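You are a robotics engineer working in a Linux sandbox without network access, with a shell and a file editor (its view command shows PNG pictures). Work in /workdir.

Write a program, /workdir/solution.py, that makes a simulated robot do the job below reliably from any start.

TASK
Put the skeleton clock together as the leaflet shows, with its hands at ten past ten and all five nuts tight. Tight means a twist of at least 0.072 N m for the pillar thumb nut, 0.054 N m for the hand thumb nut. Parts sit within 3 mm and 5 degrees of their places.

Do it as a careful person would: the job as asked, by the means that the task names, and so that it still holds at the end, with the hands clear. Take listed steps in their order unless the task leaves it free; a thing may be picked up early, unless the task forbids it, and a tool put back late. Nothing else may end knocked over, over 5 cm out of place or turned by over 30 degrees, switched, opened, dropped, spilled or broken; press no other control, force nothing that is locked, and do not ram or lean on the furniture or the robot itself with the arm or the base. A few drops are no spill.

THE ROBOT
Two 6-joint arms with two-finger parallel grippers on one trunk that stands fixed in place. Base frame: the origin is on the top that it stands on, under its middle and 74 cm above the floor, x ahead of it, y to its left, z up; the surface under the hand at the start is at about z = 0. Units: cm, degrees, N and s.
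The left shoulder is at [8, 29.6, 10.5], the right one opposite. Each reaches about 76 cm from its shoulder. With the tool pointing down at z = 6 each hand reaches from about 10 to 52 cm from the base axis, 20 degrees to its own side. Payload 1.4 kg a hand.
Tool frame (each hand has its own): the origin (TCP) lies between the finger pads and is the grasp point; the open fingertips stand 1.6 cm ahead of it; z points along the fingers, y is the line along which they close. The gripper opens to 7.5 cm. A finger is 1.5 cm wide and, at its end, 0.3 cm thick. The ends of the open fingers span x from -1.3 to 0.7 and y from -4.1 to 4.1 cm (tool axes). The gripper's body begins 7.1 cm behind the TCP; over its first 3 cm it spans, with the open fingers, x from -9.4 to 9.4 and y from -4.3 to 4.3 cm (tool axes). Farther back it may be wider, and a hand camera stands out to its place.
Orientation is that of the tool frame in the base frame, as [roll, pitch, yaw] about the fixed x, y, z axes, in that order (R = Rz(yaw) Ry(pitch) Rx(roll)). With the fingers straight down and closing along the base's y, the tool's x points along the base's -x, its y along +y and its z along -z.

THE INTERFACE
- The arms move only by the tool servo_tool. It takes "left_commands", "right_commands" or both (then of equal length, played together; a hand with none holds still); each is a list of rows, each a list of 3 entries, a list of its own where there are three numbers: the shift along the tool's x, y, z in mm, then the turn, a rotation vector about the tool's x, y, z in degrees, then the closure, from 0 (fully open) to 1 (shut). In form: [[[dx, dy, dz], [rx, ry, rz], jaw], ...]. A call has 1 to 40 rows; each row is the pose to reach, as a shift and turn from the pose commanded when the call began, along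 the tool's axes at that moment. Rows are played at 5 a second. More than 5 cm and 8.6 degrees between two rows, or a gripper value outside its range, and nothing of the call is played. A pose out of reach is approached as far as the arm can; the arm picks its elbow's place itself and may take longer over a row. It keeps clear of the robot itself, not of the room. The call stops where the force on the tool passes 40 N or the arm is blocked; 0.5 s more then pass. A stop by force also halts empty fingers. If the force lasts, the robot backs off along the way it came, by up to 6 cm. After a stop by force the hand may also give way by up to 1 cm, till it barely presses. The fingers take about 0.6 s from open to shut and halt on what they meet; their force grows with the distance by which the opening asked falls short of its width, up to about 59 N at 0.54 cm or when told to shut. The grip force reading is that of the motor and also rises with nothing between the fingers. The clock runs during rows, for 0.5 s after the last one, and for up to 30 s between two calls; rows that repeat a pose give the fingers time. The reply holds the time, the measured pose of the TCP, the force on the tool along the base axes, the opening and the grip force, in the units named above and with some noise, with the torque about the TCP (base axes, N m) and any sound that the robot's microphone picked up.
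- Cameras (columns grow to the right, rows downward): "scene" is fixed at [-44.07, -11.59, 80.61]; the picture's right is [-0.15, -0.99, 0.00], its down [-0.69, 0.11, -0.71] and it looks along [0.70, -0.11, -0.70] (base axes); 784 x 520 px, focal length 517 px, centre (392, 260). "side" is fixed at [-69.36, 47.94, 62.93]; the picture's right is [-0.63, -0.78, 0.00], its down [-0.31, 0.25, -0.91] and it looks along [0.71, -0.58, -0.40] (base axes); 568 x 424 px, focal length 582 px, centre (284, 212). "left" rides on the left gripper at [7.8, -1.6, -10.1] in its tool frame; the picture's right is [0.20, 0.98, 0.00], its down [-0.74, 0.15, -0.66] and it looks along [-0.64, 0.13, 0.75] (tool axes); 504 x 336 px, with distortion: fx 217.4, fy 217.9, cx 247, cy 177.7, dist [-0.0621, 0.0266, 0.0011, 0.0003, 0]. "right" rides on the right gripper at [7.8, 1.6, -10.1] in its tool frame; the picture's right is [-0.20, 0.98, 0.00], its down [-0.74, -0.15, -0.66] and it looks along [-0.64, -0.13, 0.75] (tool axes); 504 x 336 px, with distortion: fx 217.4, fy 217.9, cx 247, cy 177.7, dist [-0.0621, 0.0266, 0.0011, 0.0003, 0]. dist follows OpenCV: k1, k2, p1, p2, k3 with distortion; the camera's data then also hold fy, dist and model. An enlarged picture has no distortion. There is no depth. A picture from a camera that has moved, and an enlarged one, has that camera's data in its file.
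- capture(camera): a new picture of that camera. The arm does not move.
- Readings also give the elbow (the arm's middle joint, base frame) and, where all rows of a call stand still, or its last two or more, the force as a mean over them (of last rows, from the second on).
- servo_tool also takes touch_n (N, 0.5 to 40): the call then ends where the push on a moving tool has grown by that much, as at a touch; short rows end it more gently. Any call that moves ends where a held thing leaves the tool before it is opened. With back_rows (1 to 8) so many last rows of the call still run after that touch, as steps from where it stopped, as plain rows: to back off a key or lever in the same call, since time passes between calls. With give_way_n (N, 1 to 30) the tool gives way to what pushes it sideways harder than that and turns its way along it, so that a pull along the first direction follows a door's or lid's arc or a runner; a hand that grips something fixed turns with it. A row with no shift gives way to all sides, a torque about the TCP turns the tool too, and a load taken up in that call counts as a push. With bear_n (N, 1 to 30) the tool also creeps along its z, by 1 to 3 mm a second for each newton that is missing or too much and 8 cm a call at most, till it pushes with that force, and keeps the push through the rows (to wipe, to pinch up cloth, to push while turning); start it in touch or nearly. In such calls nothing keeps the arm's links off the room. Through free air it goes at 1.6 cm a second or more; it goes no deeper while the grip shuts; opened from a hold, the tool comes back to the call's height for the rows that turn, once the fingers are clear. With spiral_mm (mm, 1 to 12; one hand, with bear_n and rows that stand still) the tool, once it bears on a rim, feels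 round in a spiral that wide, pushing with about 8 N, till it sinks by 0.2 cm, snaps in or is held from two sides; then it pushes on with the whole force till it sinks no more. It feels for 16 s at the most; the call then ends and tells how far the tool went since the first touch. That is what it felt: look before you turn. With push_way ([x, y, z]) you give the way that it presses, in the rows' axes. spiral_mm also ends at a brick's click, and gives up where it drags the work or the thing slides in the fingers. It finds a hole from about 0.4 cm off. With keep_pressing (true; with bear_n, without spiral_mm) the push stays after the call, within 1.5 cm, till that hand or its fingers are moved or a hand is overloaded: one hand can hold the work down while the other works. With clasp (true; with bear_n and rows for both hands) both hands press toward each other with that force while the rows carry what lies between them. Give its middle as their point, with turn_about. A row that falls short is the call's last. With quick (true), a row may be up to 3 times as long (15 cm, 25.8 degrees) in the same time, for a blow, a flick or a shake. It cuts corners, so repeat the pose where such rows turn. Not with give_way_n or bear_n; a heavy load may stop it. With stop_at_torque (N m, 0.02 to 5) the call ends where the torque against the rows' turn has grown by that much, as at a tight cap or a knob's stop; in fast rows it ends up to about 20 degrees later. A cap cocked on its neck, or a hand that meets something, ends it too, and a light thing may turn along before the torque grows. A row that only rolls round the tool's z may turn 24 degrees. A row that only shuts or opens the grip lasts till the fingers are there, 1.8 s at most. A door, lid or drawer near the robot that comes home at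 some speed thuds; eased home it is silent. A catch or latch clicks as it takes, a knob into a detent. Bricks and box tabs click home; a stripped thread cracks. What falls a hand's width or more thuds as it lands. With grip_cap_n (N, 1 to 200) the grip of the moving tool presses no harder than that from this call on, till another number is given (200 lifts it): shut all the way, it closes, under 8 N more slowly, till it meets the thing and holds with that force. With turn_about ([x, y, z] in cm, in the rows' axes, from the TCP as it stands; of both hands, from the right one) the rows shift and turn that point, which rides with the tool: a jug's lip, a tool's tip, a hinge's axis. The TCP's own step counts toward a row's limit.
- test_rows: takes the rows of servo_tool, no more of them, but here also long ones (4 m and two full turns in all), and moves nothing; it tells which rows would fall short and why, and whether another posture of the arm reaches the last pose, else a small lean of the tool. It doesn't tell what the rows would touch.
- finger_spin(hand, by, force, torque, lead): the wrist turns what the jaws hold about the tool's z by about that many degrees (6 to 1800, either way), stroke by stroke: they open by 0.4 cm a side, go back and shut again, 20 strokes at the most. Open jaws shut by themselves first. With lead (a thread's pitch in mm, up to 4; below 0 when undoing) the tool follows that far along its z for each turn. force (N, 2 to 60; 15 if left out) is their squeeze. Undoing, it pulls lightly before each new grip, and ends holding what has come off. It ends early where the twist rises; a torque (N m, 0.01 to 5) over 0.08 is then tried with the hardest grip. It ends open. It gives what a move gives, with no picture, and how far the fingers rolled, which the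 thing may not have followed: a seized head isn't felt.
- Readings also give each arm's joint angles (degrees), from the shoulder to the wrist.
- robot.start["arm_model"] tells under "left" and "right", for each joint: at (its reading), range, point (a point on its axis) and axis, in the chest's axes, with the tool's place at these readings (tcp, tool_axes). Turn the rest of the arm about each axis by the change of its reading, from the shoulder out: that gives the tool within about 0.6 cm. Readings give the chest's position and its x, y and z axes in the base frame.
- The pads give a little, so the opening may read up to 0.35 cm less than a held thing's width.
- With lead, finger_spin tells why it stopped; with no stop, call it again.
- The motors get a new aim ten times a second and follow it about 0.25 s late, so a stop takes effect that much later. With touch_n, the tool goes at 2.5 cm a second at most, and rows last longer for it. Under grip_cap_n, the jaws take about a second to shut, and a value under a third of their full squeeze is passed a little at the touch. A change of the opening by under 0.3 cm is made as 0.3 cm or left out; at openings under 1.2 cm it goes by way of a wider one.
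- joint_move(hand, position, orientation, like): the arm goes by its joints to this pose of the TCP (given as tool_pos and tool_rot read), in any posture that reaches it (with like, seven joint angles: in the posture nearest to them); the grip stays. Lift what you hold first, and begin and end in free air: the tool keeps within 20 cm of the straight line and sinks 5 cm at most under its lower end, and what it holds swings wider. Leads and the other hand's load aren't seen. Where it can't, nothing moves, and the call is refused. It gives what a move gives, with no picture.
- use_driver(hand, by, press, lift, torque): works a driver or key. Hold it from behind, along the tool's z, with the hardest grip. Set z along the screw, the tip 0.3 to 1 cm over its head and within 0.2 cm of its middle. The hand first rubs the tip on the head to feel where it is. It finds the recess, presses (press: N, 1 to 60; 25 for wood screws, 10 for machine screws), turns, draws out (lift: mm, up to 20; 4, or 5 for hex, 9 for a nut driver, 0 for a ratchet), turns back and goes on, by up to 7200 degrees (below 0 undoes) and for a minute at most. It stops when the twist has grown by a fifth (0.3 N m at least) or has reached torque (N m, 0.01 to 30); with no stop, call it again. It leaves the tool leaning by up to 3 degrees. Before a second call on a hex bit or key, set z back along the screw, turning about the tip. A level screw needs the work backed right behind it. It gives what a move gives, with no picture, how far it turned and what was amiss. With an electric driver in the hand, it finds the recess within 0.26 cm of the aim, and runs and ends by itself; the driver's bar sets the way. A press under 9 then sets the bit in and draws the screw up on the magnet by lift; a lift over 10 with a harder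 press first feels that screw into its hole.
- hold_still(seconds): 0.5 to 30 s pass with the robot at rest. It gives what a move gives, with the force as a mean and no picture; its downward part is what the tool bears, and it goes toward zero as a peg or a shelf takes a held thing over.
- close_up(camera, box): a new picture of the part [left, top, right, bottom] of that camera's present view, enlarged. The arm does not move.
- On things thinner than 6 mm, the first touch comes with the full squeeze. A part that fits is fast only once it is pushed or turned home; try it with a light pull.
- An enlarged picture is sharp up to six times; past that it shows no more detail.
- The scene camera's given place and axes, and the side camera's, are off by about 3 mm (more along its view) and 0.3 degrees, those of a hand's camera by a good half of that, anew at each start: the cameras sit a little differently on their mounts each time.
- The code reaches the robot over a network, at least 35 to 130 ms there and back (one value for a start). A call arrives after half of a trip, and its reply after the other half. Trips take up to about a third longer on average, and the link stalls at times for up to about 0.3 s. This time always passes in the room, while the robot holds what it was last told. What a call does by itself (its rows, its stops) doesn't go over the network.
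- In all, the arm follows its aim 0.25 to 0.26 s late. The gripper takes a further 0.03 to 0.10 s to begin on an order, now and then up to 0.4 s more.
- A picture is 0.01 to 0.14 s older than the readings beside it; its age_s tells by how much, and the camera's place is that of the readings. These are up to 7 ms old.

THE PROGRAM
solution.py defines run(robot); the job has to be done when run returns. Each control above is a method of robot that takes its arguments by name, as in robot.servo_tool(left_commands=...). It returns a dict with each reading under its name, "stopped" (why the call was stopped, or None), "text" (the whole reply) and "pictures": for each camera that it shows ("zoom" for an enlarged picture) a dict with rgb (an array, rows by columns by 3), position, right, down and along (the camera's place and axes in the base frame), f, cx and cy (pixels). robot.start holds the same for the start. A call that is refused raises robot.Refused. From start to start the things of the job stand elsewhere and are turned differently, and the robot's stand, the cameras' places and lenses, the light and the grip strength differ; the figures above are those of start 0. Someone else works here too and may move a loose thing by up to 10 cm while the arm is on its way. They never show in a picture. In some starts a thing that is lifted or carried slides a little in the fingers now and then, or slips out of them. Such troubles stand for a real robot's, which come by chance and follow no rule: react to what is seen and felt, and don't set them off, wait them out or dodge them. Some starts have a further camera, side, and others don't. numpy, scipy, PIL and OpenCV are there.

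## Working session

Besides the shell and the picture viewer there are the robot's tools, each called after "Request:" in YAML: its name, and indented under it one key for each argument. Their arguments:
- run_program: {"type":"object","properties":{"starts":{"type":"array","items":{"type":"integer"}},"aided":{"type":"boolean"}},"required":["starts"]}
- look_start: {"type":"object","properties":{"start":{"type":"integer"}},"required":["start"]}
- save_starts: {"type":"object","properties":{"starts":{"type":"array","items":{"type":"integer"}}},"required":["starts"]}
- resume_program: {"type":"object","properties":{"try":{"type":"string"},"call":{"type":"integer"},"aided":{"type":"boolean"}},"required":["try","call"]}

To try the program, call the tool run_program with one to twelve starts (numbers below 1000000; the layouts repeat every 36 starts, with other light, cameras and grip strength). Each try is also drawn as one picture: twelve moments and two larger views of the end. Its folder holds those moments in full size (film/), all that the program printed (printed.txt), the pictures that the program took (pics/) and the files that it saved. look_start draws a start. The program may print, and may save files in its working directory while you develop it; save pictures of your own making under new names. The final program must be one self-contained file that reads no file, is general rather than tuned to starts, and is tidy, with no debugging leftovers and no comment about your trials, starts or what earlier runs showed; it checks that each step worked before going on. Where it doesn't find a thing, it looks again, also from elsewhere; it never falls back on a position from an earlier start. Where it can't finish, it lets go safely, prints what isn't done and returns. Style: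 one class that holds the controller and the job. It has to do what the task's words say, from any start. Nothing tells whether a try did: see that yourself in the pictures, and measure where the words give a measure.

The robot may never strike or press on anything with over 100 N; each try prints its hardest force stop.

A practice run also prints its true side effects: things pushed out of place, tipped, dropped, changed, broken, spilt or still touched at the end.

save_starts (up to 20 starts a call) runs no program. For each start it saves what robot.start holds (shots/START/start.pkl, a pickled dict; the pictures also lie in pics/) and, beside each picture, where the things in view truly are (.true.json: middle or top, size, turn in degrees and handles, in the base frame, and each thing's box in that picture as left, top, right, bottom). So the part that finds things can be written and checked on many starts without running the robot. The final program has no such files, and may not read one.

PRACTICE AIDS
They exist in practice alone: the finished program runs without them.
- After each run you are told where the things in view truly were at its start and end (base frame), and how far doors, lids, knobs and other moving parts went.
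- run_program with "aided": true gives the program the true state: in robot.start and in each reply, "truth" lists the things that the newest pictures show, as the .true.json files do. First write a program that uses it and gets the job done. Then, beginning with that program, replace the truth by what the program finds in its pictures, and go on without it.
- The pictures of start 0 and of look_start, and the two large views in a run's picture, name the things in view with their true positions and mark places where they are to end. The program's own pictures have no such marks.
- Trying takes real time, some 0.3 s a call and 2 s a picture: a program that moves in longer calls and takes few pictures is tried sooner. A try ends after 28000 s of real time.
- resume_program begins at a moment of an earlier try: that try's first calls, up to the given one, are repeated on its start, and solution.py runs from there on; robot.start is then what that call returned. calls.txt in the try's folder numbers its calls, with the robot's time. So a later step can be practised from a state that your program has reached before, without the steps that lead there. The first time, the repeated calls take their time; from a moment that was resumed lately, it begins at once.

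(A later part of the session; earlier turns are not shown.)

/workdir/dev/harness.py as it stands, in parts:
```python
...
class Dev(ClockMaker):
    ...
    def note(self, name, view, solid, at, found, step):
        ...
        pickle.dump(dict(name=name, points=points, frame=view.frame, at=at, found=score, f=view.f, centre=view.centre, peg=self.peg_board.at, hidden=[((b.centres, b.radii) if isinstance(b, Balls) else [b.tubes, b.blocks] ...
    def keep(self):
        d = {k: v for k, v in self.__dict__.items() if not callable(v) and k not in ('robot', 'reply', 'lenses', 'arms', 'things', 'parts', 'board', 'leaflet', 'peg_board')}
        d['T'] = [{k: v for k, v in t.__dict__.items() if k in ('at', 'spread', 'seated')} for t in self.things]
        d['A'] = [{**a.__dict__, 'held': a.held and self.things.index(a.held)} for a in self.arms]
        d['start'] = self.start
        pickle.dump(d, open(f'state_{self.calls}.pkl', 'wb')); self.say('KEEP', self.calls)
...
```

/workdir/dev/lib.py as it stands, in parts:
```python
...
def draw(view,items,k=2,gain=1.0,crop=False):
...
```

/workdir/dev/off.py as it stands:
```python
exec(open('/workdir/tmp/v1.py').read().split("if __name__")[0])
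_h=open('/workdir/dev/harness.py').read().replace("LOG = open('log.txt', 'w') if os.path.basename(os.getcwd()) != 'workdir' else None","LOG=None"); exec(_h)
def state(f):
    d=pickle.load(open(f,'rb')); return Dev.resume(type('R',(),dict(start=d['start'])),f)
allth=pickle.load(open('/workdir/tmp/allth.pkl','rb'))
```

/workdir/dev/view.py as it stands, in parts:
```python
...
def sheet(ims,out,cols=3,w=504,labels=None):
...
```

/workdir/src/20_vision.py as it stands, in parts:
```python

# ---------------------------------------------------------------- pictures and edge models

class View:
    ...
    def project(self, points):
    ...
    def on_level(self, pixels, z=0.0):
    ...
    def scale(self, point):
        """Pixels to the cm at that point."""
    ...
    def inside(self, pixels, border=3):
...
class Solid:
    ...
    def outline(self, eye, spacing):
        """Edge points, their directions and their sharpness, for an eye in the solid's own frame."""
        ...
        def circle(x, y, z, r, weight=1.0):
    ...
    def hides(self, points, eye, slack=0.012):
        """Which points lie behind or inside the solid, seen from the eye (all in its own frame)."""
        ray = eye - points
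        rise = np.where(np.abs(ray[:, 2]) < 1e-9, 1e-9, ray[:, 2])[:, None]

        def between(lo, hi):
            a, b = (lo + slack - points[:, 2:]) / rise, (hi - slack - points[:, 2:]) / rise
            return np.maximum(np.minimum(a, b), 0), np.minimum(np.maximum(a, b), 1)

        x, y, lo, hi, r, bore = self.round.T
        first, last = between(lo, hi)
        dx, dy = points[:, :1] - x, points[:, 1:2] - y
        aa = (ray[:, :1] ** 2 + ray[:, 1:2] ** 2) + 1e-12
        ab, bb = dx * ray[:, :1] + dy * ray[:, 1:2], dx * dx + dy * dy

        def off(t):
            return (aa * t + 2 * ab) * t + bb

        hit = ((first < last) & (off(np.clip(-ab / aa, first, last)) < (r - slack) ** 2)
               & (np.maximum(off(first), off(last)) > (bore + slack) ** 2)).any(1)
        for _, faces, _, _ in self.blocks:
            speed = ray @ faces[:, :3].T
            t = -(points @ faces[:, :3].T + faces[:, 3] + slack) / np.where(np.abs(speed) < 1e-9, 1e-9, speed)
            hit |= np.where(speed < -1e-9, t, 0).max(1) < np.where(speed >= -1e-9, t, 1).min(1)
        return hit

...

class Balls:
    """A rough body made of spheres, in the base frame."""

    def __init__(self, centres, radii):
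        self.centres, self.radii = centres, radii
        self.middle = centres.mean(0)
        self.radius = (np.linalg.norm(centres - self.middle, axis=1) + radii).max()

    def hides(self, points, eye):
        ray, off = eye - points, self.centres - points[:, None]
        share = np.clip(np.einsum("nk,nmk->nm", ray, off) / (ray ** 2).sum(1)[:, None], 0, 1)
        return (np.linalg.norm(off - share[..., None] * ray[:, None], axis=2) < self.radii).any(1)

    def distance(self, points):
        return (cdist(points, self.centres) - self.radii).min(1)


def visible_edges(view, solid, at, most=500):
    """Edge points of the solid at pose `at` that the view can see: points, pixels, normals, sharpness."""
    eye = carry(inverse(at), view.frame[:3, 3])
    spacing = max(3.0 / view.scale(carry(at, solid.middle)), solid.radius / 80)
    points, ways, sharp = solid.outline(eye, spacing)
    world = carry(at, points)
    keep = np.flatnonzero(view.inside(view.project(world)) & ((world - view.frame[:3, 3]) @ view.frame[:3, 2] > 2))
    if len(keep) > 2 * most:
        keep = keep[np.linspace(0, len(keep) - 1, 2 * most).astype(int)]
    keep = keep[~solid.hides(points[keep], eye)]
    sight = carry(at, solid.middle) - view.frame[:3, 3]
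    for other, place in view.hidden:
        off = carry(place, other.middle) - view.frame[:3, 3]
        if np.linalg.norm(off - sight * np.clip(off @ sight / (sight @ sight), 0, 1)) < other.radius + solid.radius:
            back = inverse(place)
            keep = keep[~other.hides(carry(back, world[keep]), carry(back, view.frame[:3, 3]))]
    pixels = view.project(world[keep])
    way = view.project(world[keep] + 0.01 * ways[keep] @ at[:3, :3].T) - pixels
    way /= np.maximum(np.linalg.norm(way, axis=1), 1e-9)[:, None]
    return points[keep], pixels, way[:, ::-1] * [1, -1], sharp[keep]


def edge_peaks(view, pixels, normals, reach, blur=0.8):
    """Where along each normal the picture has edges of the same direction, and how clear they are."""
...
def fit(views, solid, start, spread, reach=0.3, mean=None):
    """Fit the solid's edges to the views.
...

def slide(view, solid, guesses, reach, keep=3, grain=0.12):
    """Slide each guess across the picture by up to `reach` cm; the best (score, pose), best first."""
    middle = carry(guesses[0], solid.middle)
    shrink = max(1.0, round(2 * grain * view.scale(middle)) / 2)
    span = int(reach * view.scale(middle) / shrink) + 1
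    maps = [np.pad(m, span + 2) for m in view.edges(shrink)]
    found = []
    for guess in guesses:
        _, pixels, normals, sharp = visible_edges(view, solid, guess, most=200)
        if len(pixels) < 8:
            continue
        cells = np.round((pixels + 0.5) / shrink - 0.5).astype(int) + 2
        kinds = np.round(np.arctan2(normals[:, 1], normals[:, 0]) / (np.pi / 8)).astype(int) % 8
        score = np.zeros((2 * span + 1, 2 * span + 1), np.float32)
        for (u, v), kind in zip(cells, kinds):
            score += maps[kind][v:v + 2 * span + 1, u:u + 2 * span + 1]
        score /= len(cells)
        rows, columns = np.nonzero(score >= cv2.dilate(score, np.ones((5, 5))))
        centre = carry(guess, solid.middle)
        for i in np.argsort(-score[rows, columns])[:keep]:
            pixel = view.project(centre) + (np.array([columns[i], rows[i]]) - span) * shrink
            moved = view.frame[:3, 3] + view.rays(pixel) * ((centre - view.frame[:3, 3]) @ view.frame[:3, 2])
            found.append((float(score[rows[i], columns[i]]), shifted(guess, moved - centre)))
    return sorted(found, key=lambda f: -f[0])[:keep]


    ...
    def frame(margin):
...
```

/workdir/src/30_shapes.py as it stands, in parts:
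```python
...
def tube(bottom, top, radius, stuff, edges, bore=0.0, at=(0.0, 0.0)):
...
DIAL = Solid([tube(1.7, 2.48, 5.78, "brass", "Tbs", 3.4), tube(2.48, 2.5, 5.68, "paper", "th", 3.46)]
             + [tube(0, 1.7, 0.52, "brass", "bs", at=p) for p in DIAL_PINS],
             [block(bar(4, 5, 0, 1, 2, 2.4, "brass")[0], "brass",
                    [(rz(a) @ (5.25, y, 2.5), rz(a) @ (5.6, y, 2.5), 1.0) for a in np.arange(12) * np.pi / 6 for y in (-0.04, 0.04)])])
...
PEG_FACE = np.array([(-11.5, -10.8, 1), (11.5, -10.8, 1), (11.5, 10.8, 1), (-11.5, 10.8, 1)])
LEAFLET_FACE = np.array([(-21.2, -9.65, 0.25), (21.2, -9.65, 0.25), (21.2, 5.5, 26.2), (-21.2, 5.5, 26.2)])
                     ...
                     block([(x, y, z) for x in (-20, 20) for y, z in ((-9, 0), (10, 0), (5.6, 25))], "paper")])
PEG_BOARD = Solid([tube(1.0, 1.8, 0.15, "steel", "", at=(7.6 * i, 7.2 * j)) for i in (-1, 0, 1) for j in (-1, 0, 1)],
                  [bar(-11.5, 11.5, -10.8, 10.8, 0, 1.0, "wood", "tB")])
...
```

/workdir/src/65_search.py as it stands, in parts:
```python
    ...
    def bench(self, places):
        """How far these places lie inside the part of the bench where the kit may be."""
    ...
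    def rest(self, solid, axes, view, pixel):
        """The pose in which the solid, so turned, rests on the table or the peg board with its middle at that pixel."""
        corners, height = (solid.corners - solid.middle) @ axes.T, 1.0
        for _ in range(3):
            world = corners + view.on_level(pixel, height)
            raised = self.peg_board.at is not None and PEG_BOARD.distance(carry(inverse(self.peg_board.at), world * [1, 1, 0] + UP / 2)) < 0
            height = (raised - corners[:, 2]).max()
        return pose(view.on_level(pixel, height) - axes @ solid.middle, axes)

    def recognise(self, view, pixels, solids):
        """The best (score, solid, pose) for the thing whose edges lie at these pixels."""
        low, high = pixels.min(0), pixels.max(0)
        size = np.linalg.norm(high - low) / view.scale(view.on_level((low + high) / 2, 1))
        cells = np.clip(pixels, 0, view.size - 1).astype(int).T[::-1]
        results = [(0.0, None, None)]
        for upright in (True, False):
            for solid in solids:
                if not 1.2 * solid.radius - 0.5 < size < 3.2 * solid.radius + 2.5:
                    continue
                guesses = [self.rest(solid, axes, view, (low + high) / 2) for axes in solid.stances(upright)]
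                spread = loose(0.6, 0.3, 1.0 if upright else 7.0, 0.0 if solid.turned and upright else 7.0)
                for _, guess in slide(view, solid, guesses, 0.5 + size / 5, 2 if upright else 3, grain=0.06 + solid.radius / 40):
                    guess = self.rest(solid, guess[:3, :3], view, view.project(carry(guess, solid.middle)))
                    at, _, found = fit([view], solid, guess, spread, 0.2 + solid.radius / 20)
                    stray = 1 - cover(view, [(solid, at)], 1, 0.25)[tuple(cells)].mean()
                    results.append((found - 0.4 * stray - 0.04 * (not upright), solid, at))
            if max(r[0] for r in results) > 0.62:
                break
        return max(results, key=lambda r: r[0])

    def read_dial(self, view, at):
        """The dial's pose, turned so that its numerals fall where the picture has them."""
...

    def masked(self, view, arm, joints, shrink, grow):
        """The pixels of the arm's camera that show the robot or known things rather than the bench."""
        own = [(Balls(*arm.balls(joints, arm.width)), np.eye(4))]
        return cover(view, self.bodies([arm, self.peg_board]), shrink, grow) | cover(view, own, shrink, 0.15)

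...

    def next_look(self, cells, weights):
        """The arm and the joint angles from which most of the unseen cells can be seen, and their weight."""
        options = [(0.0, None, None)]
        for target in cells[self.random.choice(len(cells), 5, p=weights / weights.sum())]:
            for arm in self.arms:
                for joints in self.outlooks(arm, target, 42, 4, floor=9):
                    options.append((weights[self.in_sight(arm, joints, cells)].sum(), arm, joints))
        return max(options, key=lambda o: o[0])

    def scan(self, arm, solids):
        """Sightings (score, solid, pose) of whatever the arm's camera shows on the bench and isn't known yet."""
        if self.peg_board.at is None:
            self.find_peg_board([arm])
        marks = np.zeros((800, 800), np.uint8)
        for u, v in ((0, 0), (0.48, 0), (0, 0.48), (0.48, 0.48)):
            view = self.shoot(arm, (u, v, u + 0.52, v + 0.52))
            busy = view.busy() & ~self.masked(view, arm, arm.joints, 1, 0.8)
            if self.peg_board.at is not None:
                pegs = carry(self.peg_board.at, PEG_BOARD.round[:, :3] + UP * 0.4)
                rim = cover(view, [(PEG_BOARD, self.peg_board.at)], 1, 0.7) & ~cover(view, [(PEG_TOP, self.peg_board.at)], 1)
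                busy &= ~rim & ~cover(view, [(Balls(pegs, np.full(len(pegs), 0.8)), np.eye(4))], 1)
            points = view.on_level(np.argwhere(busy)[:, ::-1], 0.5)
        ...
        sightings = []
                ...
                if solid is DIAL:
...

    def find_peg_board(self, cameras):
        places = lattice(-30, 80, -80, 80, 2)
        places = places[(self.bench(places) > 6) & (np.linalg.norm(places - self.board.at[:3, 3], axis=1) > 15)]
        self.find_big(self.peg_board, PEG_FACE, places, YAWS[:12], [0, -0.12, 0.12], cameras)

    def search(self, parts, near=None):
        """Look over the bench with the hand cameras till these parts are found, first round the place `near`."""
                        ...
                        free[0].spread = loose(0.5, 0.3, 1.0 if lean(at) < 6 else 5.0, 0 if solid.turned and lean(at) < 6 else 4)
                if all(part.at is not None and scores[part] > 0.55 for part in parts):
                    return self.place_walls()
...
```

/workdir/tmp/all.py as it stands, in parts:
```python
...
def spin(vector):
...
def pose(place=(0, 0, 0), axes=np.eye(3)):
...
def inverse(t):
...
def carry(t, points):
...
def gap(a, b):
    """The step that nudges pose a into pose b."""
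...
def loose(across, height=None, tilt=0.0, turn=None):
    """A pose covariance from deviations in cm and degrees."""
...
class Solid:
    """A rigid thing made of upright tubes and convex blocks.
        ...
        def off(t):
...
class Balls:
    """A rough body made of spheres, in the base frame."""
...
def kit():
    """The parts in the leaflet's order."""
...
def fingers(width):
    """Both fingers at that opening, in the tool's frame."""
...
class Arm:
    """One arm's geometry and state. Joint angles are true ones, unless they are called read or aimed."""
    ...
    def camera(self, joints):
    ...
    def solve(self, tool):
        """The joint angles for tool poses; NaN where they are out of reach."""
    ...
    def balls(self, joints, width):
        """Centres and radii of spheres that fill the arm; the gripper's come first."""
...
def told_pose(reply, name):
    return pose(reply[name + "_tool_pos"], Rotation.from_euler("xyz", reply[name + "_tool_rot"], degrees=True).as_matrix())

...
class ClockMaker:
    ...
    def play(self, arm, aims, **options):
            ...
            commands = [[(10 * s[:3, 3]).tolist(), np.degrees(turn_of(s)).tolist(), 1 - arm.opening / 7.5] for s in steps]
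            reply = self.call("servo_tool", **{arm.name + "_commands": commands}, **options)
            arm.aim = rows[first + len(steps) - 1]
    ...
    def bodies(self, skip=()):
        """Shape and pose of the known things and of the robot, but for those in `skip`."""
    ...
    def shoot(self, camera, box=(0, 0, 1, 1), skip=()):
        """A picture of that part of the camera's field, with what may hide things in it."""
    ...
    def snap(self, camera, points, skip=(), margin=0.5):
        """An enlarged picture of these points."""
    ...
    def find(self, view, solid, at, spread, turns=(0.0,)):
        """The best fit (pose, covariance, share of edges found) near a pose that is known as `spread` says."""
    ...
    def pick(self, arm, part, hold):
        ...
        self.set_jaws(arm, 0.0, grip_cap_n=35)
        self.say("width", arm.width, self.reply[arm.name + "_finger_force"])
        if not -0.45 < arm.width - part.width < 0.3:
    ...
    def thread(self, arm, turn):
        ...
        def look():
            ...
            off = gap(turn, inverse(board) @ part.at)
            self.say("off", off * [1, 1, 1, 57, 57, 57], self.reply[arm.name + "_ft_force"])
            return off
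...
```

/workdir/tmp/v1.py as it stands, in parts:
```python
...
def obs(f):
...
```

```bash
cd /workdir && python3 dev/cmp.py 033; sed -n '/KEEP/,$p' runs/033_start0/log.txt | cut -c1-130 | awk '!/None 0.0 None/' | head -150; grep -c "None 0.0" runs/033_start0/log.txt
```

```text
0 looks 14 ('308', '208') pillar nut 2 e35.2 dz1.3 tilt 89/0 dyaw 0 @[ 19. -21.]; pillar nut 4 e7.9 dz-0.0 tilt 1/0 dyaw -0 @[ 65. -34.]; minute wheel e21.9 dz1.1 tilt 87/0 dyaw -0 @[14. 28.]; hour wheel e27.6 dz0.9 tilt 82/0 dyaw -0 @[ 15. -21.]
[38 t58 c5] KEEP 38
[41 t64 c6] look left 107.0 860.11 [-82.8  -11.03   0.46 -21.15 -23.29  48.19]
[46 t64 c9]   blob [  0.46 -17.59] 264 large wheel 0.49 [ -0.49 -15.8    2.05] 0.89
[47 t64 c11]   blob [12.18  2.33] 107 front plate 0.21 [8.42 4.92 0.9 ] 160.65
[48 t64 c11]   blob [ 8.4  -7.85] 9 hand nut 0.07 [ 7.58 -6.84  1.49] 0.05
[49 t64 c15]   blob [ 13.9  -22.89] 41 cannon pinion 0.59 [ 14.68 -24.45   1.36] 0.0
[50 t64 c15]   blob [13.74 -2.58] 11 hand nut 0.06 [12.67 -2.37  1.48] 0.15
[51 t64 c16]   blob [19.17 -0.49] 93 cannon pinion 0.68 [17.87  0.1   2.68] 0.49
[52 t64 c17]   blob [ 18.64 -21.65] 21 hand nut 0.31 [ 17.04 -20.64   1.7 ] 80.0
[53 t64 c21]   blob [21.97  7.53] 206 minute wheel 0.54 [22.05  7.48  0.85] 0.32
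[54 t64 c22]   blob [26.61 -8.38] 499 barrel 0.74 [25.57 -7.74  2.55] 0.67
[55 t64 c25]   blob [ 25.82 -19.36] 70 escape wheel 0.38 [ 25.28 -20.53   1.71] 136.63
[56 t64 c26]   blob [24.72 -2.9 ] 11 hand nut 0.08 [23.5  -1.88  1.45] 0.08
[57 t64 c29]   blob [36.31 -4.33] 290 hour wheel 0.51 [36.49 -4.38  1.05] 0.4
[58 t64 c30]   blob [ 40.4  -12.85] 76 anchor 0.68 [ 40.76 -12.95   2.03] 0.67
[59 t64 c31]   blob [ 39.56 -17.62] 11 pillar nut 1 0.12 [ 38.13 -17.21   0.75] 89.56
[60 t95 c31] look right 176.0 684.28 [-30.01  21.55 -40.    -9.31 -15.52  49.09]
[65 t95 c32]   blob [ 41.09 -59.2 ] 767 dial 0.87 [ 38.21 -58.94   1.45] 1.59
[66 t95 c32]   blob [ 46.06 -42.23] 1176 front plate 0.78 [ 46.07 -41.77   1.28] 0.61
[67 t95 c35]   blob [ 53.21 -51.22] 61 hand nut 0.61 [ 53.06 -51.03   0.68] 0.31
[68 t95 c36]   blob [ 53.74 -35.41] 95 pillar nut 1 0.74 [ 53.5  -35.43   0.72] 0.74
[69 t95 c38]   blob [ 53.67 -28.03] 61 pillar nut 1 0.55 [ 53.42 -27.5    0.45] 0.23
[70 t95 c39]   blob [ 63.82 -86.03] 272 front plate 0.55 [ 58.45 -86.51   1.9 ] 145.26
[71 t95 c40]   blob [ 60.98 -41.56] 103 pillar nut 1 0.79 [ 60.86 -41.47   0.57] 0.61
[72 t95 c41]   blob [ 64.74 -34.48] 110 pillar nut 1 0.76 [ 64.71 -34.4    0.47] 0.68
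[73 t95 c42]   blob [ 68.06 -47.57] 187 hour hand 0.84 [ 68.38 -48.16   0.39] 0.46
[74 t95 c42]   blob [ 67.39 -27.79] 18 pillar nut 1 0.1 [ 67.61 -26.97   0.47] 176.95
[75 t95 c46]   blob [ 73.15 -30.48] 42 hand nut 0.55 [ 73.83 -30.13   0.53] 175.26
[76 t95 c48]   blob [ 76.89 -63.66] 15 large wheel 0.11 [ 77.57 -64.28   1.78] 0.13
[77 t117 c48] look right 77.01 607.35 [-35.13 -22.67  16.26  -8.41  28.48 -13.48]
[82 t117 c55]   blob [ 24.71 -41.64] 164 escape wheel 0.54 [ 23.96 -40.54   2.22] 0.48
[83 t117 c56]   blob [ 41.18 -14.26] 9 hand nut 0.3 [ 40.62 -14.83   0.6 ] 45.44
[84 t117 c57]   blob [ 43.39 -51.23] 66 minute hand 0.76 [ 44.04 -51.07   0.47] 0.05
[85 t117 c63]   blob [ 44.09 -71.61] 57 hour wheel 0.45 [ 41.69 -69.66   1.1 ] 121.14
[86 t117 c68]   blob [ 61.48 -45.52] 32 hour wheel 0.74 [ 57.95 -45.34   1.78] 93.84
[87 t140 c69] look left 54.02 553.39 [-73.98 -27.37  29.55 -13.55 -13.6   17.8 ]
[92 t140 c70]   blob [ -9.82 -11.07] 164 copper wheel 0.65 [-7.75 -8.47  2.24] 0.43
[93 t140 c70]   blob [-6.74 -5.14] 18 cannon pinion 0.14 [-6.86 -5.4   1.4 ] 0.17
[94 t140 c71]   blob [ -1.81 -29.09] 8 pillar nut 1 0.2 [ -1.56 -27.05   0.9 ] 88.15
[95 t140 c74]   blob [  2.68 -14.29] 50 pillar nut 1 0.36 [  2.64 -16.47   0.74] 92.44
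[96 t140 c77]   blob [ 11.01 -11.67] 136 barrel 0.44 [14.13 -9.17  2.42] 0.02
[97 t140 c77]   blob [ 8.26 -8.24] 11 hand nut 0.09 [ 7.95 -7.05  1.63] 89.34
[98 t140 c82]   blob [ 14.98 -26.56] 150 hour wheel 0.81 [ 14.68 -20.92   2.02] 81.62
[99 t140 c86]   blob [15.56  3.76] 45 hour wheel 0.23 [14.68  5.26  2.15] 123.15
[100 t140 c88]   blob [15.28 27.98] 16 minute wheel 0.71 [13.8  28.11  1.82] 87.03
[101 t140 c88]   blob [21.57  1.39] 44 large wheel 0.64 [21.09  1.03  2.83] 0.08
[102 t140 c91]   blob [34.83 -2.37] 244 anchor 0.37 [34.45 -2.75  0.95] 86.6
[103 t170 c92] look right 56.03 497.41 [135.63 -33.48  18.47 -12.01  -3.69 -46.63]
[108 t170 c95]   blob [-6.05 13.22] 23 hour wheel 0.67 [-6.79 14.27  1.04] 124.39
[109 t170 c96]   blob [ -0.12 -13.79] 386 large wheel 0.7 [ -0.71 -15.1    2.16] 1.28
[110 t170 c98]   blob [  7.9  -10.94] 111 front plate 0.11 [  3.86 -14.37   2.41] 1.66
[111 t170 c104]   blob [ 6.67 14.61] 66 pillar nut 1 0.52 [ 5.82 12.    0.74] 91.02
[112 t170 c105]   blob [ 8.54 -4.85] 9 hand nut 0.17 [ 7.42 -5.8   1.62] 89.48
[113 t170 c111]   blob [22.28  9.26] 85 minute wheel 0.56 [21.97  8.36  0.65] 1.0
[114 t170 c117]   blob [24.76 -4.11] 40 pillar nut 1 0.41 [23.93 -4.6   1.76] 91.14
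[115 t170 c118]   blob [33.91 -2.75] 14 pillar nut 1 0.21 [32.33 -3.92  0.79] 86.13
[116 t202 c119] look right 33.04 464.4 [ 59.47  26.08 -37.46 -11.17   6.25  49.75]
[121 t202 c120]   blob [19.94  7.78] 345 front plate 0.26 [17.89  1.86  2.67] 150.67
[122 t202 c123]   blob [45.29 11.31] 113 dial 0.0 [46.56  9.6   1.22] 0.01
[123 t211 c124] look right 32.02 432.41 [  2.2   21.75 -37.7   -8.35   1.74  43.51]
[128 t211 c125]   blob [37.27 -4.09] 166 hour wheel 0.66 [36.7  -3.99  1.29] 0.51
[129 t211 c126]   blob [ 68.23 -27.44] 26 pillar nut 1 0.66 [ 67.86 -27.05   0.7 ] 99.89
[130 t211 c127]   blob [ 74.14 -28.51] 182 minute hand 0.8 [ 74.56 -27.68   0.35] 0.25
[131 t218 c127] look left 39.02 393.44 [-46.96  41.74 -53.84  -9.89   2.3  -27.88]
[136 t218 c129]   blob [ 28.63 -12.27] 207 front plate 0.11 [28.26 -7.61  2.07] 0.76
[137 t218 c130]   blob [ 39.76 -18.18] 187 front plate 0.14 [ 37.09 -17.67   1.72] 152.6
[138 t218 c136]   blob [36.86 -3.93] 90 hour wheel 0.59 [36.48 -3.08  1.33] 0.64
[139 t218 c138]   blob [ 41.41 -11.57] 55 anchor 0.65 [ 40.72 -11.77   1.76] 0.68
[140 t218 c138]   blob [ 40.83 -50.33] 11 hand nut 0.36 [ 40.48 -51.22   0.67] 29.84
[141 t218 c144]   blob [ 50.28 -36.62] 76 minute wheel 0.44 [ 50.07 -35.48   1.06] 125.7
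[142 t218 c148]   blob [ 53.08 -46.86] 28 escape wheel 0.48 [ 53.6  -46.34   2.06] 129.27
[143 t218 c149]   blob [ 52.17 -25.73] 29 pillar nut 1 0.64 [ 53.06 -26.08   0.44] 179.17
[144 t218 c153]   blob [ 52.86 -31.81] 40 large wheel 0.63 [ 52.2  -31.12   1.7 ] 50.59
[145 t218 c157]   blob [ 67.92 -32.23] 87 minute hand 0.64 [ 63.34 -28.57   0.51] 83.37
[146 t253 c157] look right 43.05 350.43 [ -2.09  27.69 -42.1  -15.56  19.06 -43.71]
[151 t253 c158]   blob [ 42.94 -55.12] 12 cannon pinion 0.17 [ 42.93 -54.64   1.59] 29.48
[152 t253 c159]   blob [ 44.62 -58.75] 8 hand nut 0.04 [ 44.07 -58.3    0.54] 0.15
[153 t253 c160]   blob [ 53.62 -27.36] 77 pillar nut 1 0.74 [ 53.39 -27.21   0.85] 0.33
[154 t262 c161] look left 24.03 326.42 [-131.86  -30.87   13.98  -15.02  -16.39   27.59]
[159 t262 c164]   blob [-5.35 -7.45] 26 hour hand 0.51 [-5.2  -6.27  0.21] 94.62
[160 t262 c168]   blob [  4.95 -14.52] 89 pillar nut 1 0.46 [  4.23 -11.7    0.67] 35.34
[161 t262 c171]   blob [ 8.94 -1.51] 90 minute hand 0.33 [7.92 0.23 1.2 ] 118.54
[162 t262 c171]   blob [ 8.36 -9.48] 17 pillar nut 1 0.11 [ 7.93 -7.95  1.78] 88.78
[163 t262 c172]   blob [ 14.   -15.29] 14 hand nut 0.11 [ 13.42 -13.29   1.67] 87.48
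[164 t262 c173]   blob [13.67 -3.96] 12 hand nut 0.15 [13.1  -2.09  1.48] 0.04
[165 t280 c173] look left 20.01 306.43 [-98.72  20.14 -20.09 -32.15  17.81 -31.24]
[170 t280 c175]   blob [  1.29 -18.4 ] 9 hand nut 0.28 [  1.39 -18.01   0.67] 94.5
[171 t280 c176]   blob [ 19.11 -23.08] 17 pillar nut 1 0.82 [ 18.61 -21.4    1.77] 89.34
[172 t286 c176] look right 12.07 294.37 [ -4.29  -0.1   13.44  -9.01  12.8  -31.81]
[178 t286 c184]   blob [ 35.37 -54.21] 60 hour wheel 0.2 [ 35.99 -55.22   1.56] 34.4
[179 t286 c189]   blob [ 55.7  -32.79] 137 large wheel 0.35 [ 54.32 -35.33   1.9 ] 38.27
[180 t286 c190]   blob [ 52.99 -27.38] 82 pillar nut 1 0.91 [ 52.87 -27.39   0.46] 0.84
[182 t305 c191] look right 28.03 266.37 [-23.68  29.5  -37.56 -47.89  15.27 -42.88]
[187 t308 c191] look left 6.02 260.36 [-73.66  18.96 -41.46  -8.3   15.41 -42.65]
[192 t308 c195]   blob [  1.28 -16.61] 37 large wheel 0.58 [  0.22 -15.04   1.9 ] 0.3
[193 t308 c196]   blob [ 11.89 -15.29] 178 front plate 0.06 [ 14.25 -12.06   2.08] 0.08
[194 t308 c198]   blob [  8.93 -43.27] 25 minute wheel 0.4 [  9.92 -42.61   1.13] 116.49
[195 t308 c198]   blob [ 13.64 -12.29] 18 cannon pinion 0.15 [ 14.28 -11.47   2.55] 28.97
[196 t308 c199]   blob [18.88 -7.15] 11 pillar nut 1 0.22 [19.42 -5.92  1.76] 90.41
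[197 t308 c200]   blob [ 19.2 -17.8] 19 cannon pinion 0.22 [ 19.35 -16.49   2.57] 33.38
[198 t308 c201]   blob [ 24.47 -12.52] 16 hand nut 0.11 [ 24.18 -12.15   1.71] 32.67
[199 t308 c202]   blob [ 25.66 -39.7 ] 19 pillar nut 1 0.15 [ 24.66 -40.02   0.77] 90.67
[200 t308 c203]   blob [ 26.46 -43.59] 14 cannon pinion 0.35 [ 25.15 -43.21   1.5 ] 39.47
[201 t308 c204]   blob [ 41.23 -19.66] 154 front plate 0.22 [ 35.98 -20.65   0.55] 161.57
[202 t308 c205]   blob [ 49.88 -37.1 ] 10 pillar nut 1 0.59 [ 49.23 -37.18   0.78] 102.46
[203 t308 c206]   blob [ 53.74 -34.07] 70 pillar nut 1 0.68 [ 54.24 -34.73   0.35] 0.87
[204 t308 c206]   blob [ 54.4  -26.47] 43 pillar nut 1 0.72 [ 54.03 -26.88   0.34] 1.02
[205 t308 c208]   blob [ 62.68 -21.05] 292 large wheel 0.33 [ 64.54 -22.59   1.71] 47.74
[205 t308 c208] KEEP 205
[205 t308 c208] barrel (array([25.57, -7.74,  2.55]), 1, 0)
[205 t308 c208] large wheel (array([ -0.71, -15.1 ,   2.16]), 1, 0)
[205 t308 c208] copper wheel (array([-7.75, -8.47,  2.24]), 0, 0)
[205 t308 c208] anchor (array([ 40.76, -12.95,   2.03]), 1, -20)
[205 t308 c208] escape wheel (array([ 23.96, -40.54,   2.22]), 0, 0)
[205 t308 c208] front plate (array([ 46.07, -41.77,   1.28]), 1, -49)
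[205 t308 c208] pillar nut 1 (array([ 52.87, -27.39,   0.46]), 1, 0)
[205 t308 c208] pillar nut 2 (array([ 18.61, -21.4 ,   1.77]), 89, 52)
[205 t308 c208] pillar nut 3 (array([ 60.86, -41.47,   0.57]), 1, 0)
[205 t308 c208] pillar nut 4 (array([ 64.71, -34.4 ,   0.47]), 1, 0)
[205 t308 c208] minute wheel (array([13.8 , 28.11,  1.82]), 87, 106)
[205 t308 c208] cannon pinion (array([17.87,  0.1 ,  2.68]), 0, 0)
[205 t308 c208] hour wheel (array([ 14.68, -20.92,   2.02]), 82, 12)
[205 t308 c208] dial (array([ 38.21, -58.94,   1.45]), 2, -167)
[205 t308 c208] hour hand (array([ 68.38, -48.16,   0.39]), 0, -175)
[205 t308 c208] minute hand (array([ 74.56, -27.68,   0.35]), 0, -2)
[205 t308 c208] hand nut (array([ 53.06, -51.03,   0.68]), 0, 0)
2
```

```bash
cd /workdir && cat >> dev/off.py <<'E'
SOL={p.name:p.solid for p in kit()}
def blob(f):
    v,d=obs(f); v.hidden=[(Balls(*b) if isinstance(b,tuple) else Solid(*b),at) for b,at in d['hidden']]; return v,d
def blobsheet(fs,cols=5,w=300):
    ims=[];L=[]
    for f in fs:
        v,d=blob(f); im=draw(v,[(SOL[d['name']],d['at'])] if d['name'] else [],k=1)
        ims.append(im); L.append(f"{f[-8:-4]} {d['name']} {d['found']:.2f}")
    sheet(ims,'/workdir/tmp/a.png',cols,w,L)
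E
python3 - <<'E'
exec(open('/workdir/dev/off.py').read())
blobsheet([f'runs/033_start0/b/{n:04d}.pkl' for n in (46,49,53,57,70,75,84,85,86,98,100,101,108,111,129,144,145,159,171,202)],4,360)
E
```

```text
(no output)
```

View /workdir/tmp/a.png

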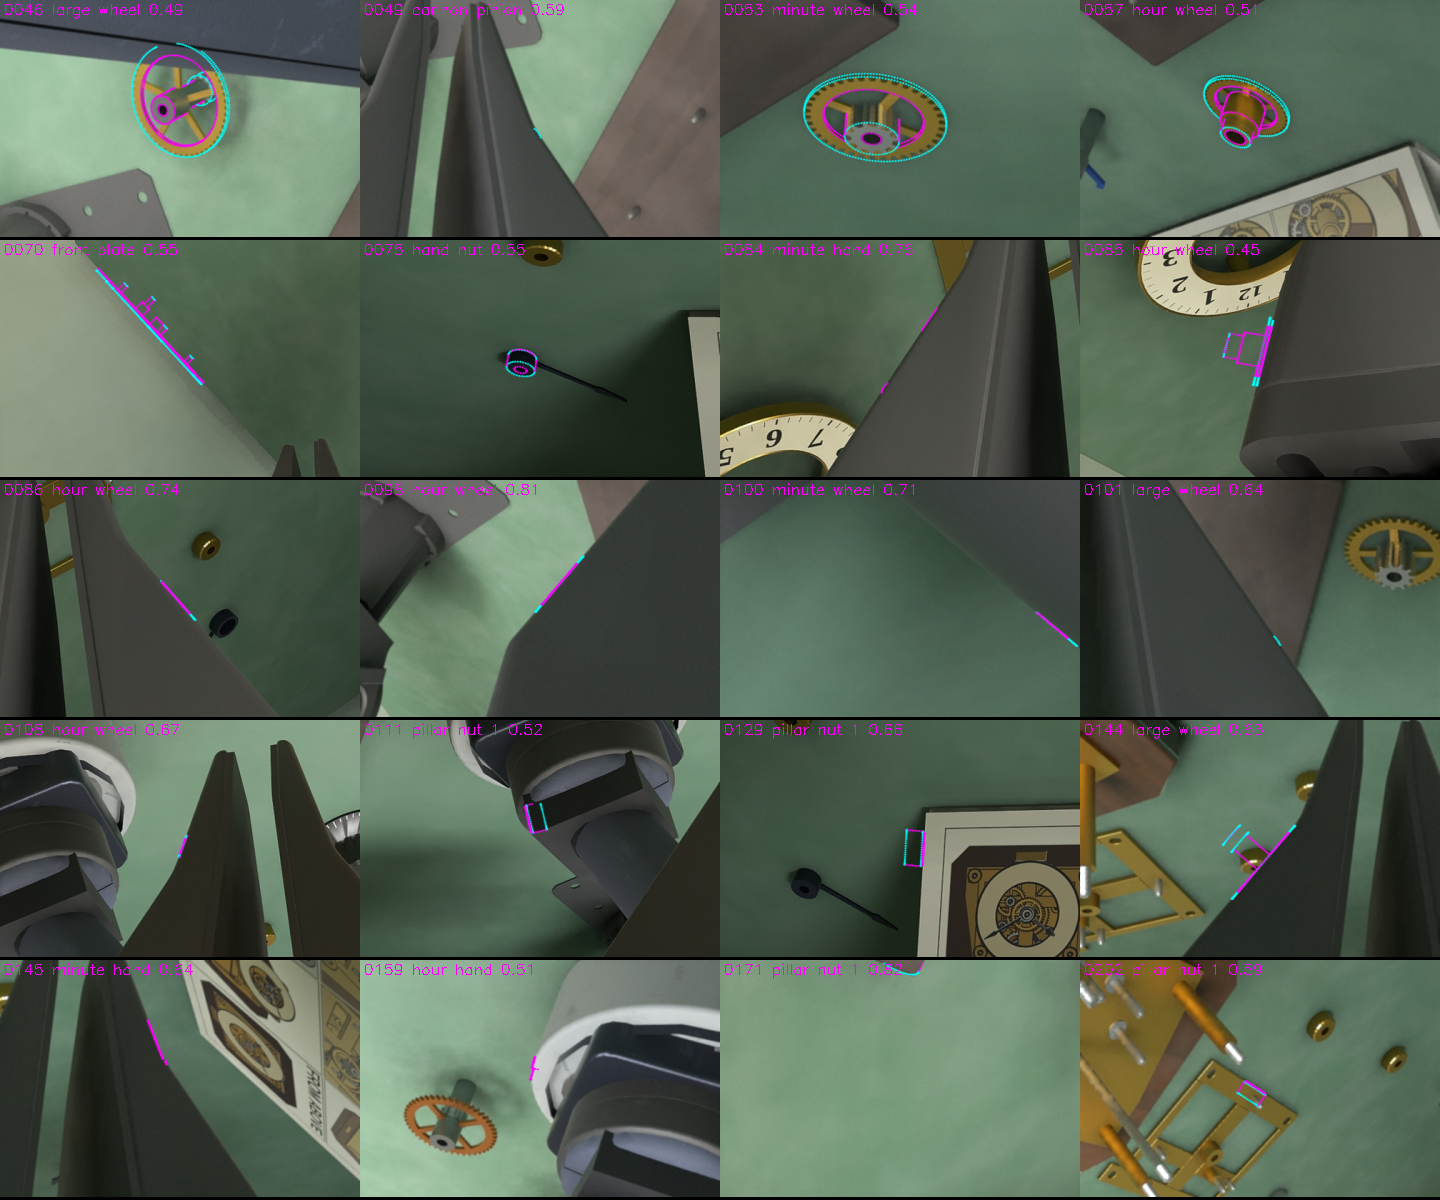

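```bash
cd /workdir && python3 - <<'E'
s=open('src/20_vision.py').read()
s=s.replace("(np.maximum(off(first), off(last)) > (bore + slack) ** 2)).any(1)","(np.maximum(off(first), off(last)) >= np.maximum(bore + slack, 0) ** 2)).any(1)")
s=s.replace("""    def hides(self, points, eye):
        ray, off = eye - points, self.centres - points[:, None]
        share = np.clip(np.einsum("nk,nmk->nm", ray, off) / (ray ** 2).sum(1)[:, None], 0, 1)
        return (np.linalg.norm(off - share[..., None] * ray[:, None], axis=2) < self.radii).any(1)
""","""    def hides(self, points, eye, slack=0.0):
        return (passing(eye, points, self.centres) < self.radii - slack).any(1)
""")
s=s.replace('''class Balls:''','''def passing(eye, points, centres):
    """How near the line of sight to each point passes each centre."""
    rays, off = points - eye, centres - eye
    lengths = np.linalg.norm(rays, axis=1)[:, None]
    along = rays @ off.T / lengths
    return np.sqrt(np.maximum((off ** 2).sum(1) - along ** 2, 0) + (along - np.clip(along, 0, lengths)) ** 2)


def unhidden(eye, points, bodies, slack=0.012):
    """Which points the eye sees past these bodies (shape, pose); a negative slack makes the bodies bigger."""
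    seen = np.ones(len(points), bool)
    for body, at in bodies:
        near = seen & (passing(eye, points, carry(at, body.middle)[None])[:, 0] < body.radius - slack)
        if near.any():
            back = inverse(at)
            seen[near] = ~body.hides(carry(back, points[near]), carry(back, eye), slack)
    return seen


class Balls:''')
a=s.index("    sight = carry(at, solid.middle) - view.frame"); b=s.index("    pixels = view.project(world[keep])")
s=s[:a]+"    keep = keep[unhidden(view.frame[:3, 3], world[keep], view.hidden)]\n"+s[b:]
s=s.replace('''def slide(view''','''def support(view, solid, at):
    """The share of the solid's edges that the picture shows, in the direction in which it shows fewest."""
    _, pixels, normals, sharp = visible_edges(view, solid, at)
    if len(pixels) < 8:
        return 0.0
    sigma = np.maximum(np.where(sharp < 1, 0.08, 0.04) * view.scale(carry(at, solid.middle)), 1.1)
    place, clear = edge_peaks(view, pixels, normals, int(2.5 * sigma.max()))
    hits = (clear * np.exp(-0.5 * (place / sigma[:, None]) ** 2)).max(1)
    shown, due = ((normals.T * weights) @ normals for weights in (sharp * hits, sharp))
    return np.linalg.eigvals(np.linalg.solve(due + np.eye(2), shown)).real.min()


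def exposed(view, solid, at):
    """The share of the solid that lies in the picture and isn't hidden by something else."""
    points = carry(at, solid.corners)
    return np.mean(view.inside(view.project(points)) & unhidden(view.frame[:3, 3], points, view.hidden))


def slide(view''')
open('src/20_vision.py','w').write(s)

s=open('src/65_search.py').read()
a=s.index("    def masked"); b=s.index("    def next_look")
s=s[:a]+'''    def bare(self, arm, joints, points, grow):
        """Which points on the bench the arm's camera sees clear of the robot and of the known things."""
        eye, (centres, radii) = arm.camera(joints)[:3, 3], arm.balls(joints, arm.width)
        apart = np.linalg.norm(centres - eye, axis=1) > radii + 1
        own = [(fingers(arm.width), arm.place(joints)), (Balls(centres[apart], radii[apart]), np.eye(4))]
        return unhidden(eye, points, own, -0.3) & unhidden(eye, points, self.bodies([arm, self.peg_board]), -grow)

    def in_sight(self, arm, joints, cells):
        """Which cells of the table the arm's camera sees well with these joint angles."""
        lens = self.lenses[arm.name]
        lens.frame = arm.camera(joints)
        way = lens.frame[:3, 3] - cells
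        good = lens.inside(lens.project(cells), 18) & (np.linalg.norm(way, axis=1) < np.minimum(58, way[:, 2] / 0.6))
        for step in ((1.5, 0, 0), (-1.5, 0, 0), (0, 1.5, 0), (0, -1.5, 0)):
            good[good] = self.bare(arm, joints, cells[good] + step, 0.8)
        return good

'''+s[b:]
a=s.index("    def scan"); b=s.index("    def find_peg_board")
s=s[:a]+'''    def see_big(self, arm, thing, face):
        """Bring the belief about a big thing into line with what the arm's camera shows of it."""
        if exposed(self.lens(arm), thing.solid, thing.at) > 0.2:
            view = self.snap(arm, carry(thing.at, face), [thing], 2)
            at, _, found = self.find(view, thing.solid, thing.at, loose(0.5, 0.15, 0.4, 1.5))
            self.note(thing.name, view, thing.solid, at, support(view, thing.solid, at), gap(thing.at, at))
            if support(view, thing.solid, at) > 0.45:
                thing.at = at

    def patches(self, arm):
        """Groups of points on the bench where the arm's camera shows edges that nothing known explains."""
        marks = np.zeros((800, 800), np.uint8)
        for u, v in ((0, 0), (0.48, 0), (0, 0.48), (0.48, 0.48)):
            view = self.shoot(arm, (u, v, u + 0.52, v + 0.52), [self.peg_board])
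            busy = view.busy().astype(np.uint8)
            if self.peg_board.at is not None:
                for point in carry(self.peg_board.at, PEG_BOARD.outline(carry(inverse(self.peg_board.at), view.frame[:3, 3]), 0.2)[0]):
                    if view.inside(view.project(point), -10):
                        cv2.circle(busy, view.project(point).round().astype(int), int(0.25 * view.scale(point)) + 2, 0, -1)
            points = view.on_level(np.argwhere(busy)[:, ::-1], 0.5)
            marks[tuple(np.clip(points[:, :2] * 4 + 400, 0, 799).astype(int).T)] = 1
            self.quad(view, arm)
        cells = np.argwhere(marks)
        points = np.column_stack([(cells - 399.5) / 4, np.full(len(cells), 0.5)])
        good = (self.bench(points) > 0) & (np.linalg.norm(points - view.frame[:3, 3], axis=1) < 62)
        good[good] = self.bare(arm, arm.joints, points[good], 0.8)
        marks[tuple(cells[~good].T)] = 0
        labels = cv2.connectedComponents(cv2.dilate(marks, np.ones((4, 4))))[1][tuple(cells.T)] * good
        groups = [points[labels == label] for label in set(labels) - {0}]
        return [g for g in groups if len(g) >= 12 and np.ptp(g, axis=0).max() < 24 and np.linalg.eigvalsh(np.cov(g.T))[1] > 0.22 ** 2]

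    def scan(self, arm, solids):
        """Sightings (score, solid, pose) of whatever the arm's camera shows on the bench and isn't known yet."""
        if self.peg_board.at is None:
            self.find_peg_board([arm])
        else:
            self.see_big(arm, self.peg_board, PEG_FACE)
        self.see_big(arm, self.leaflet, LEAFLET_FACE)
        sightings = []
        for points in self.patches(arm):
            view = self.snap(arm, points, [self.peg_board], 2.0)
            score, solid, at = self.recognise(view, view.project(points), solids)
            if solid is DIAL:
                at = self.read_dial(view, at)
            self.blob(view, points, score, solid, at)
            if score > 0.3:
                sightings.append((score, solid, at))
        return sightings

'''+s[b:]
s=s.replace("YAWS[:12], [0, -0.12, 0.12], cameras","YAWS[:6], np.add.outer([0, np.pi / 2], [0, -0.12, 0.12]).ravel(), cameras")
s=s.replace("""                    at, _, found = fit([view], solid, guess, spread, 0.2 + solid.radius / 20)
""","""                    at = fit([view], solid, guess, spread, 0.2 + solid.radius / 20)[0]
                    found = support(view, solid, at) * min(exposed(view, solid, at) + 0.2, 1)
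""")
s=s.replace("for upright in (True, False):","for upright in (True,):").replace("        for _ in range(3):\n            weights","        for _ in range(1):\n            weights")
s=s.replace("scores[part] > 0.55 for part","scores[part] > 0.5 for part")
open('src/65_search.py','w').write(s)
s=open('src/30_shapes.py').read()
s=s.replace('tube(1.0, 1.8, 0.15, "steel", "", at','tube(1.0, 1.8, 0.15, "steel", "Ts", at')
import re
s=re.sub(r'PEG_TOP = .*\n','',s)
open('src/30_shapes.py','w').write(s)
s=open('dev/harness.py').read()
s=s.replace("    def keep(self):","""    def quad(self, view, arm):
        os.makedirs('q', exist_ok=True)
        pickle.dump(dict(frame=view.frame, f=view.f, centre=view.centre, arm=arm.name, reads=[a.read for a in self.arms], widths=[a.width for a in self.arms], ats=[t.at for t in self.things], png=cv2.imencode('.png', view.rgb)[1]), open(f'q/{self.calls:04d}.pkl', 'wb'))
    def keep(self):""")
open('dev/harness.py','w').write(s)
E
cat > dev/fake.py <<'E'
exec(open('/workdir/dev/off.py').read())
class Fake:
    """Ideal arms; pictures are noise. For catching crashes and for planner tests."""
    class Refused(Exception): pass
    def __init__(self,start):
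        self.start=start; self.t=0; self.T={n:told_pose(start,n) for n in('left','right')}; self.w={n:7.5 for n in self.T}; self.mount={n:Arm(n,start).mount for n in self.T}; self.grip=0; self.rgb=None
    def reply(self,**k):
        r=dict(stopped=None,text='',time=self.t,**k)
        for n,T in self.T.items(): r.update({n+'_tool_pos':T[:3,3].copy(),n+'_tool_rot':Rotation.from_matrix(T[:3,:3]).as_euler('xyz',degrees=True),n+'_width':self.w[n],n+'_finger_force':0,n+'_ft_force':np.zeros(3),n+'_moment':np.zeros(3)})
        return r
    def joint_move(self,**k): return self.reply()
    def servo_tool(self,**k):
        for n in self.T:
            if n+'_commands' in k:
                rows=k[n+'_commands']; d,r,j=rows[-1]; self.T[n]=self.T[n]@pose(np.array(d)/10,spin(np.radians(r))); self.w[n]=7.5*(1-j) if j<1 else self.grip; self.t+=.2*len(rows)+.5
        return self.reply()
    def close_up(self,camera,box):
        p=dict(self.start['pictures'][camera]); h,w=p['rgb'].shape[:2]; k=w/(box[2]-box[0]); self.t+=.8
        p['rgb']=cv2.warpAffine(p['rgb'],np.array([[k,0,-k*box[0]],[0,k,-k*box[1]]]),(w,h)); p['f']*=k; p['cx']=(p['cx']-box[0])*k; p['cy']=(p['cy']-box[1])*k
        if camera in self.T: F=self.T[camera]@self.mount[camera]; p.update(position=F[:3,3],right=F[:3,0],down=F[:3,1],along=F[:3,2])
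        return self.reply(pictures=dict(zoom=p))
E
cat > tmp/t4.py <<'E'
exec(open('/workdir/dev/fake.py').read())
os.makedirs('/workdir/tmp/w',exist_ok=True); os.chdir('/workdir/tmp/w')
c=state('/workdir/runs/033_start0/state_38.pkl'); c.robot=Fake(c.start)
for a in c.arms: c.robot.T[a.name]=a.place(a.aim)
n=[0]; old=c.scan
def scan(*a):
    n[0]+=1
    if n[0]>2: raise SystemExit
    return old(*a)
c.scan=scan
c.search(c.parts)
E
python3 tmp/t4.py 2>&1 | tail -20; dev/mk.sh dev/p4.py
```

```text
[41 t4 c1] look right 99.0 868.1 [-36.58  20.44 -32.16 -12.55  -3.65 -40.52]
[46 t8 c2]   blob [ 64.2  -82.38] 211 dial 0.01 [ 65.11 -80.13   1.27] 0.26
[47 t13 c2] look right 120.0 748.22 [ 60.79  14.92 -14.26 -10.17  11.72 -36.03]
[48 t14 c3]   see peg board 0.01 [ 0.68  0.16 -0.01 -0.01  0.   -1.12]
[49 t15 c3]   see leaflet 0.02 [-0.78 -0.85 -0.07  0.05 -0.09  1.08]
[54 t19 c3]   blob [26.19 23.82] 315 None 0.0 None None
[55 t23 c4] look right 84.02 664.28 [ -3.05   7.7  -16.32  -9.33  -2.64 -22.35]
```

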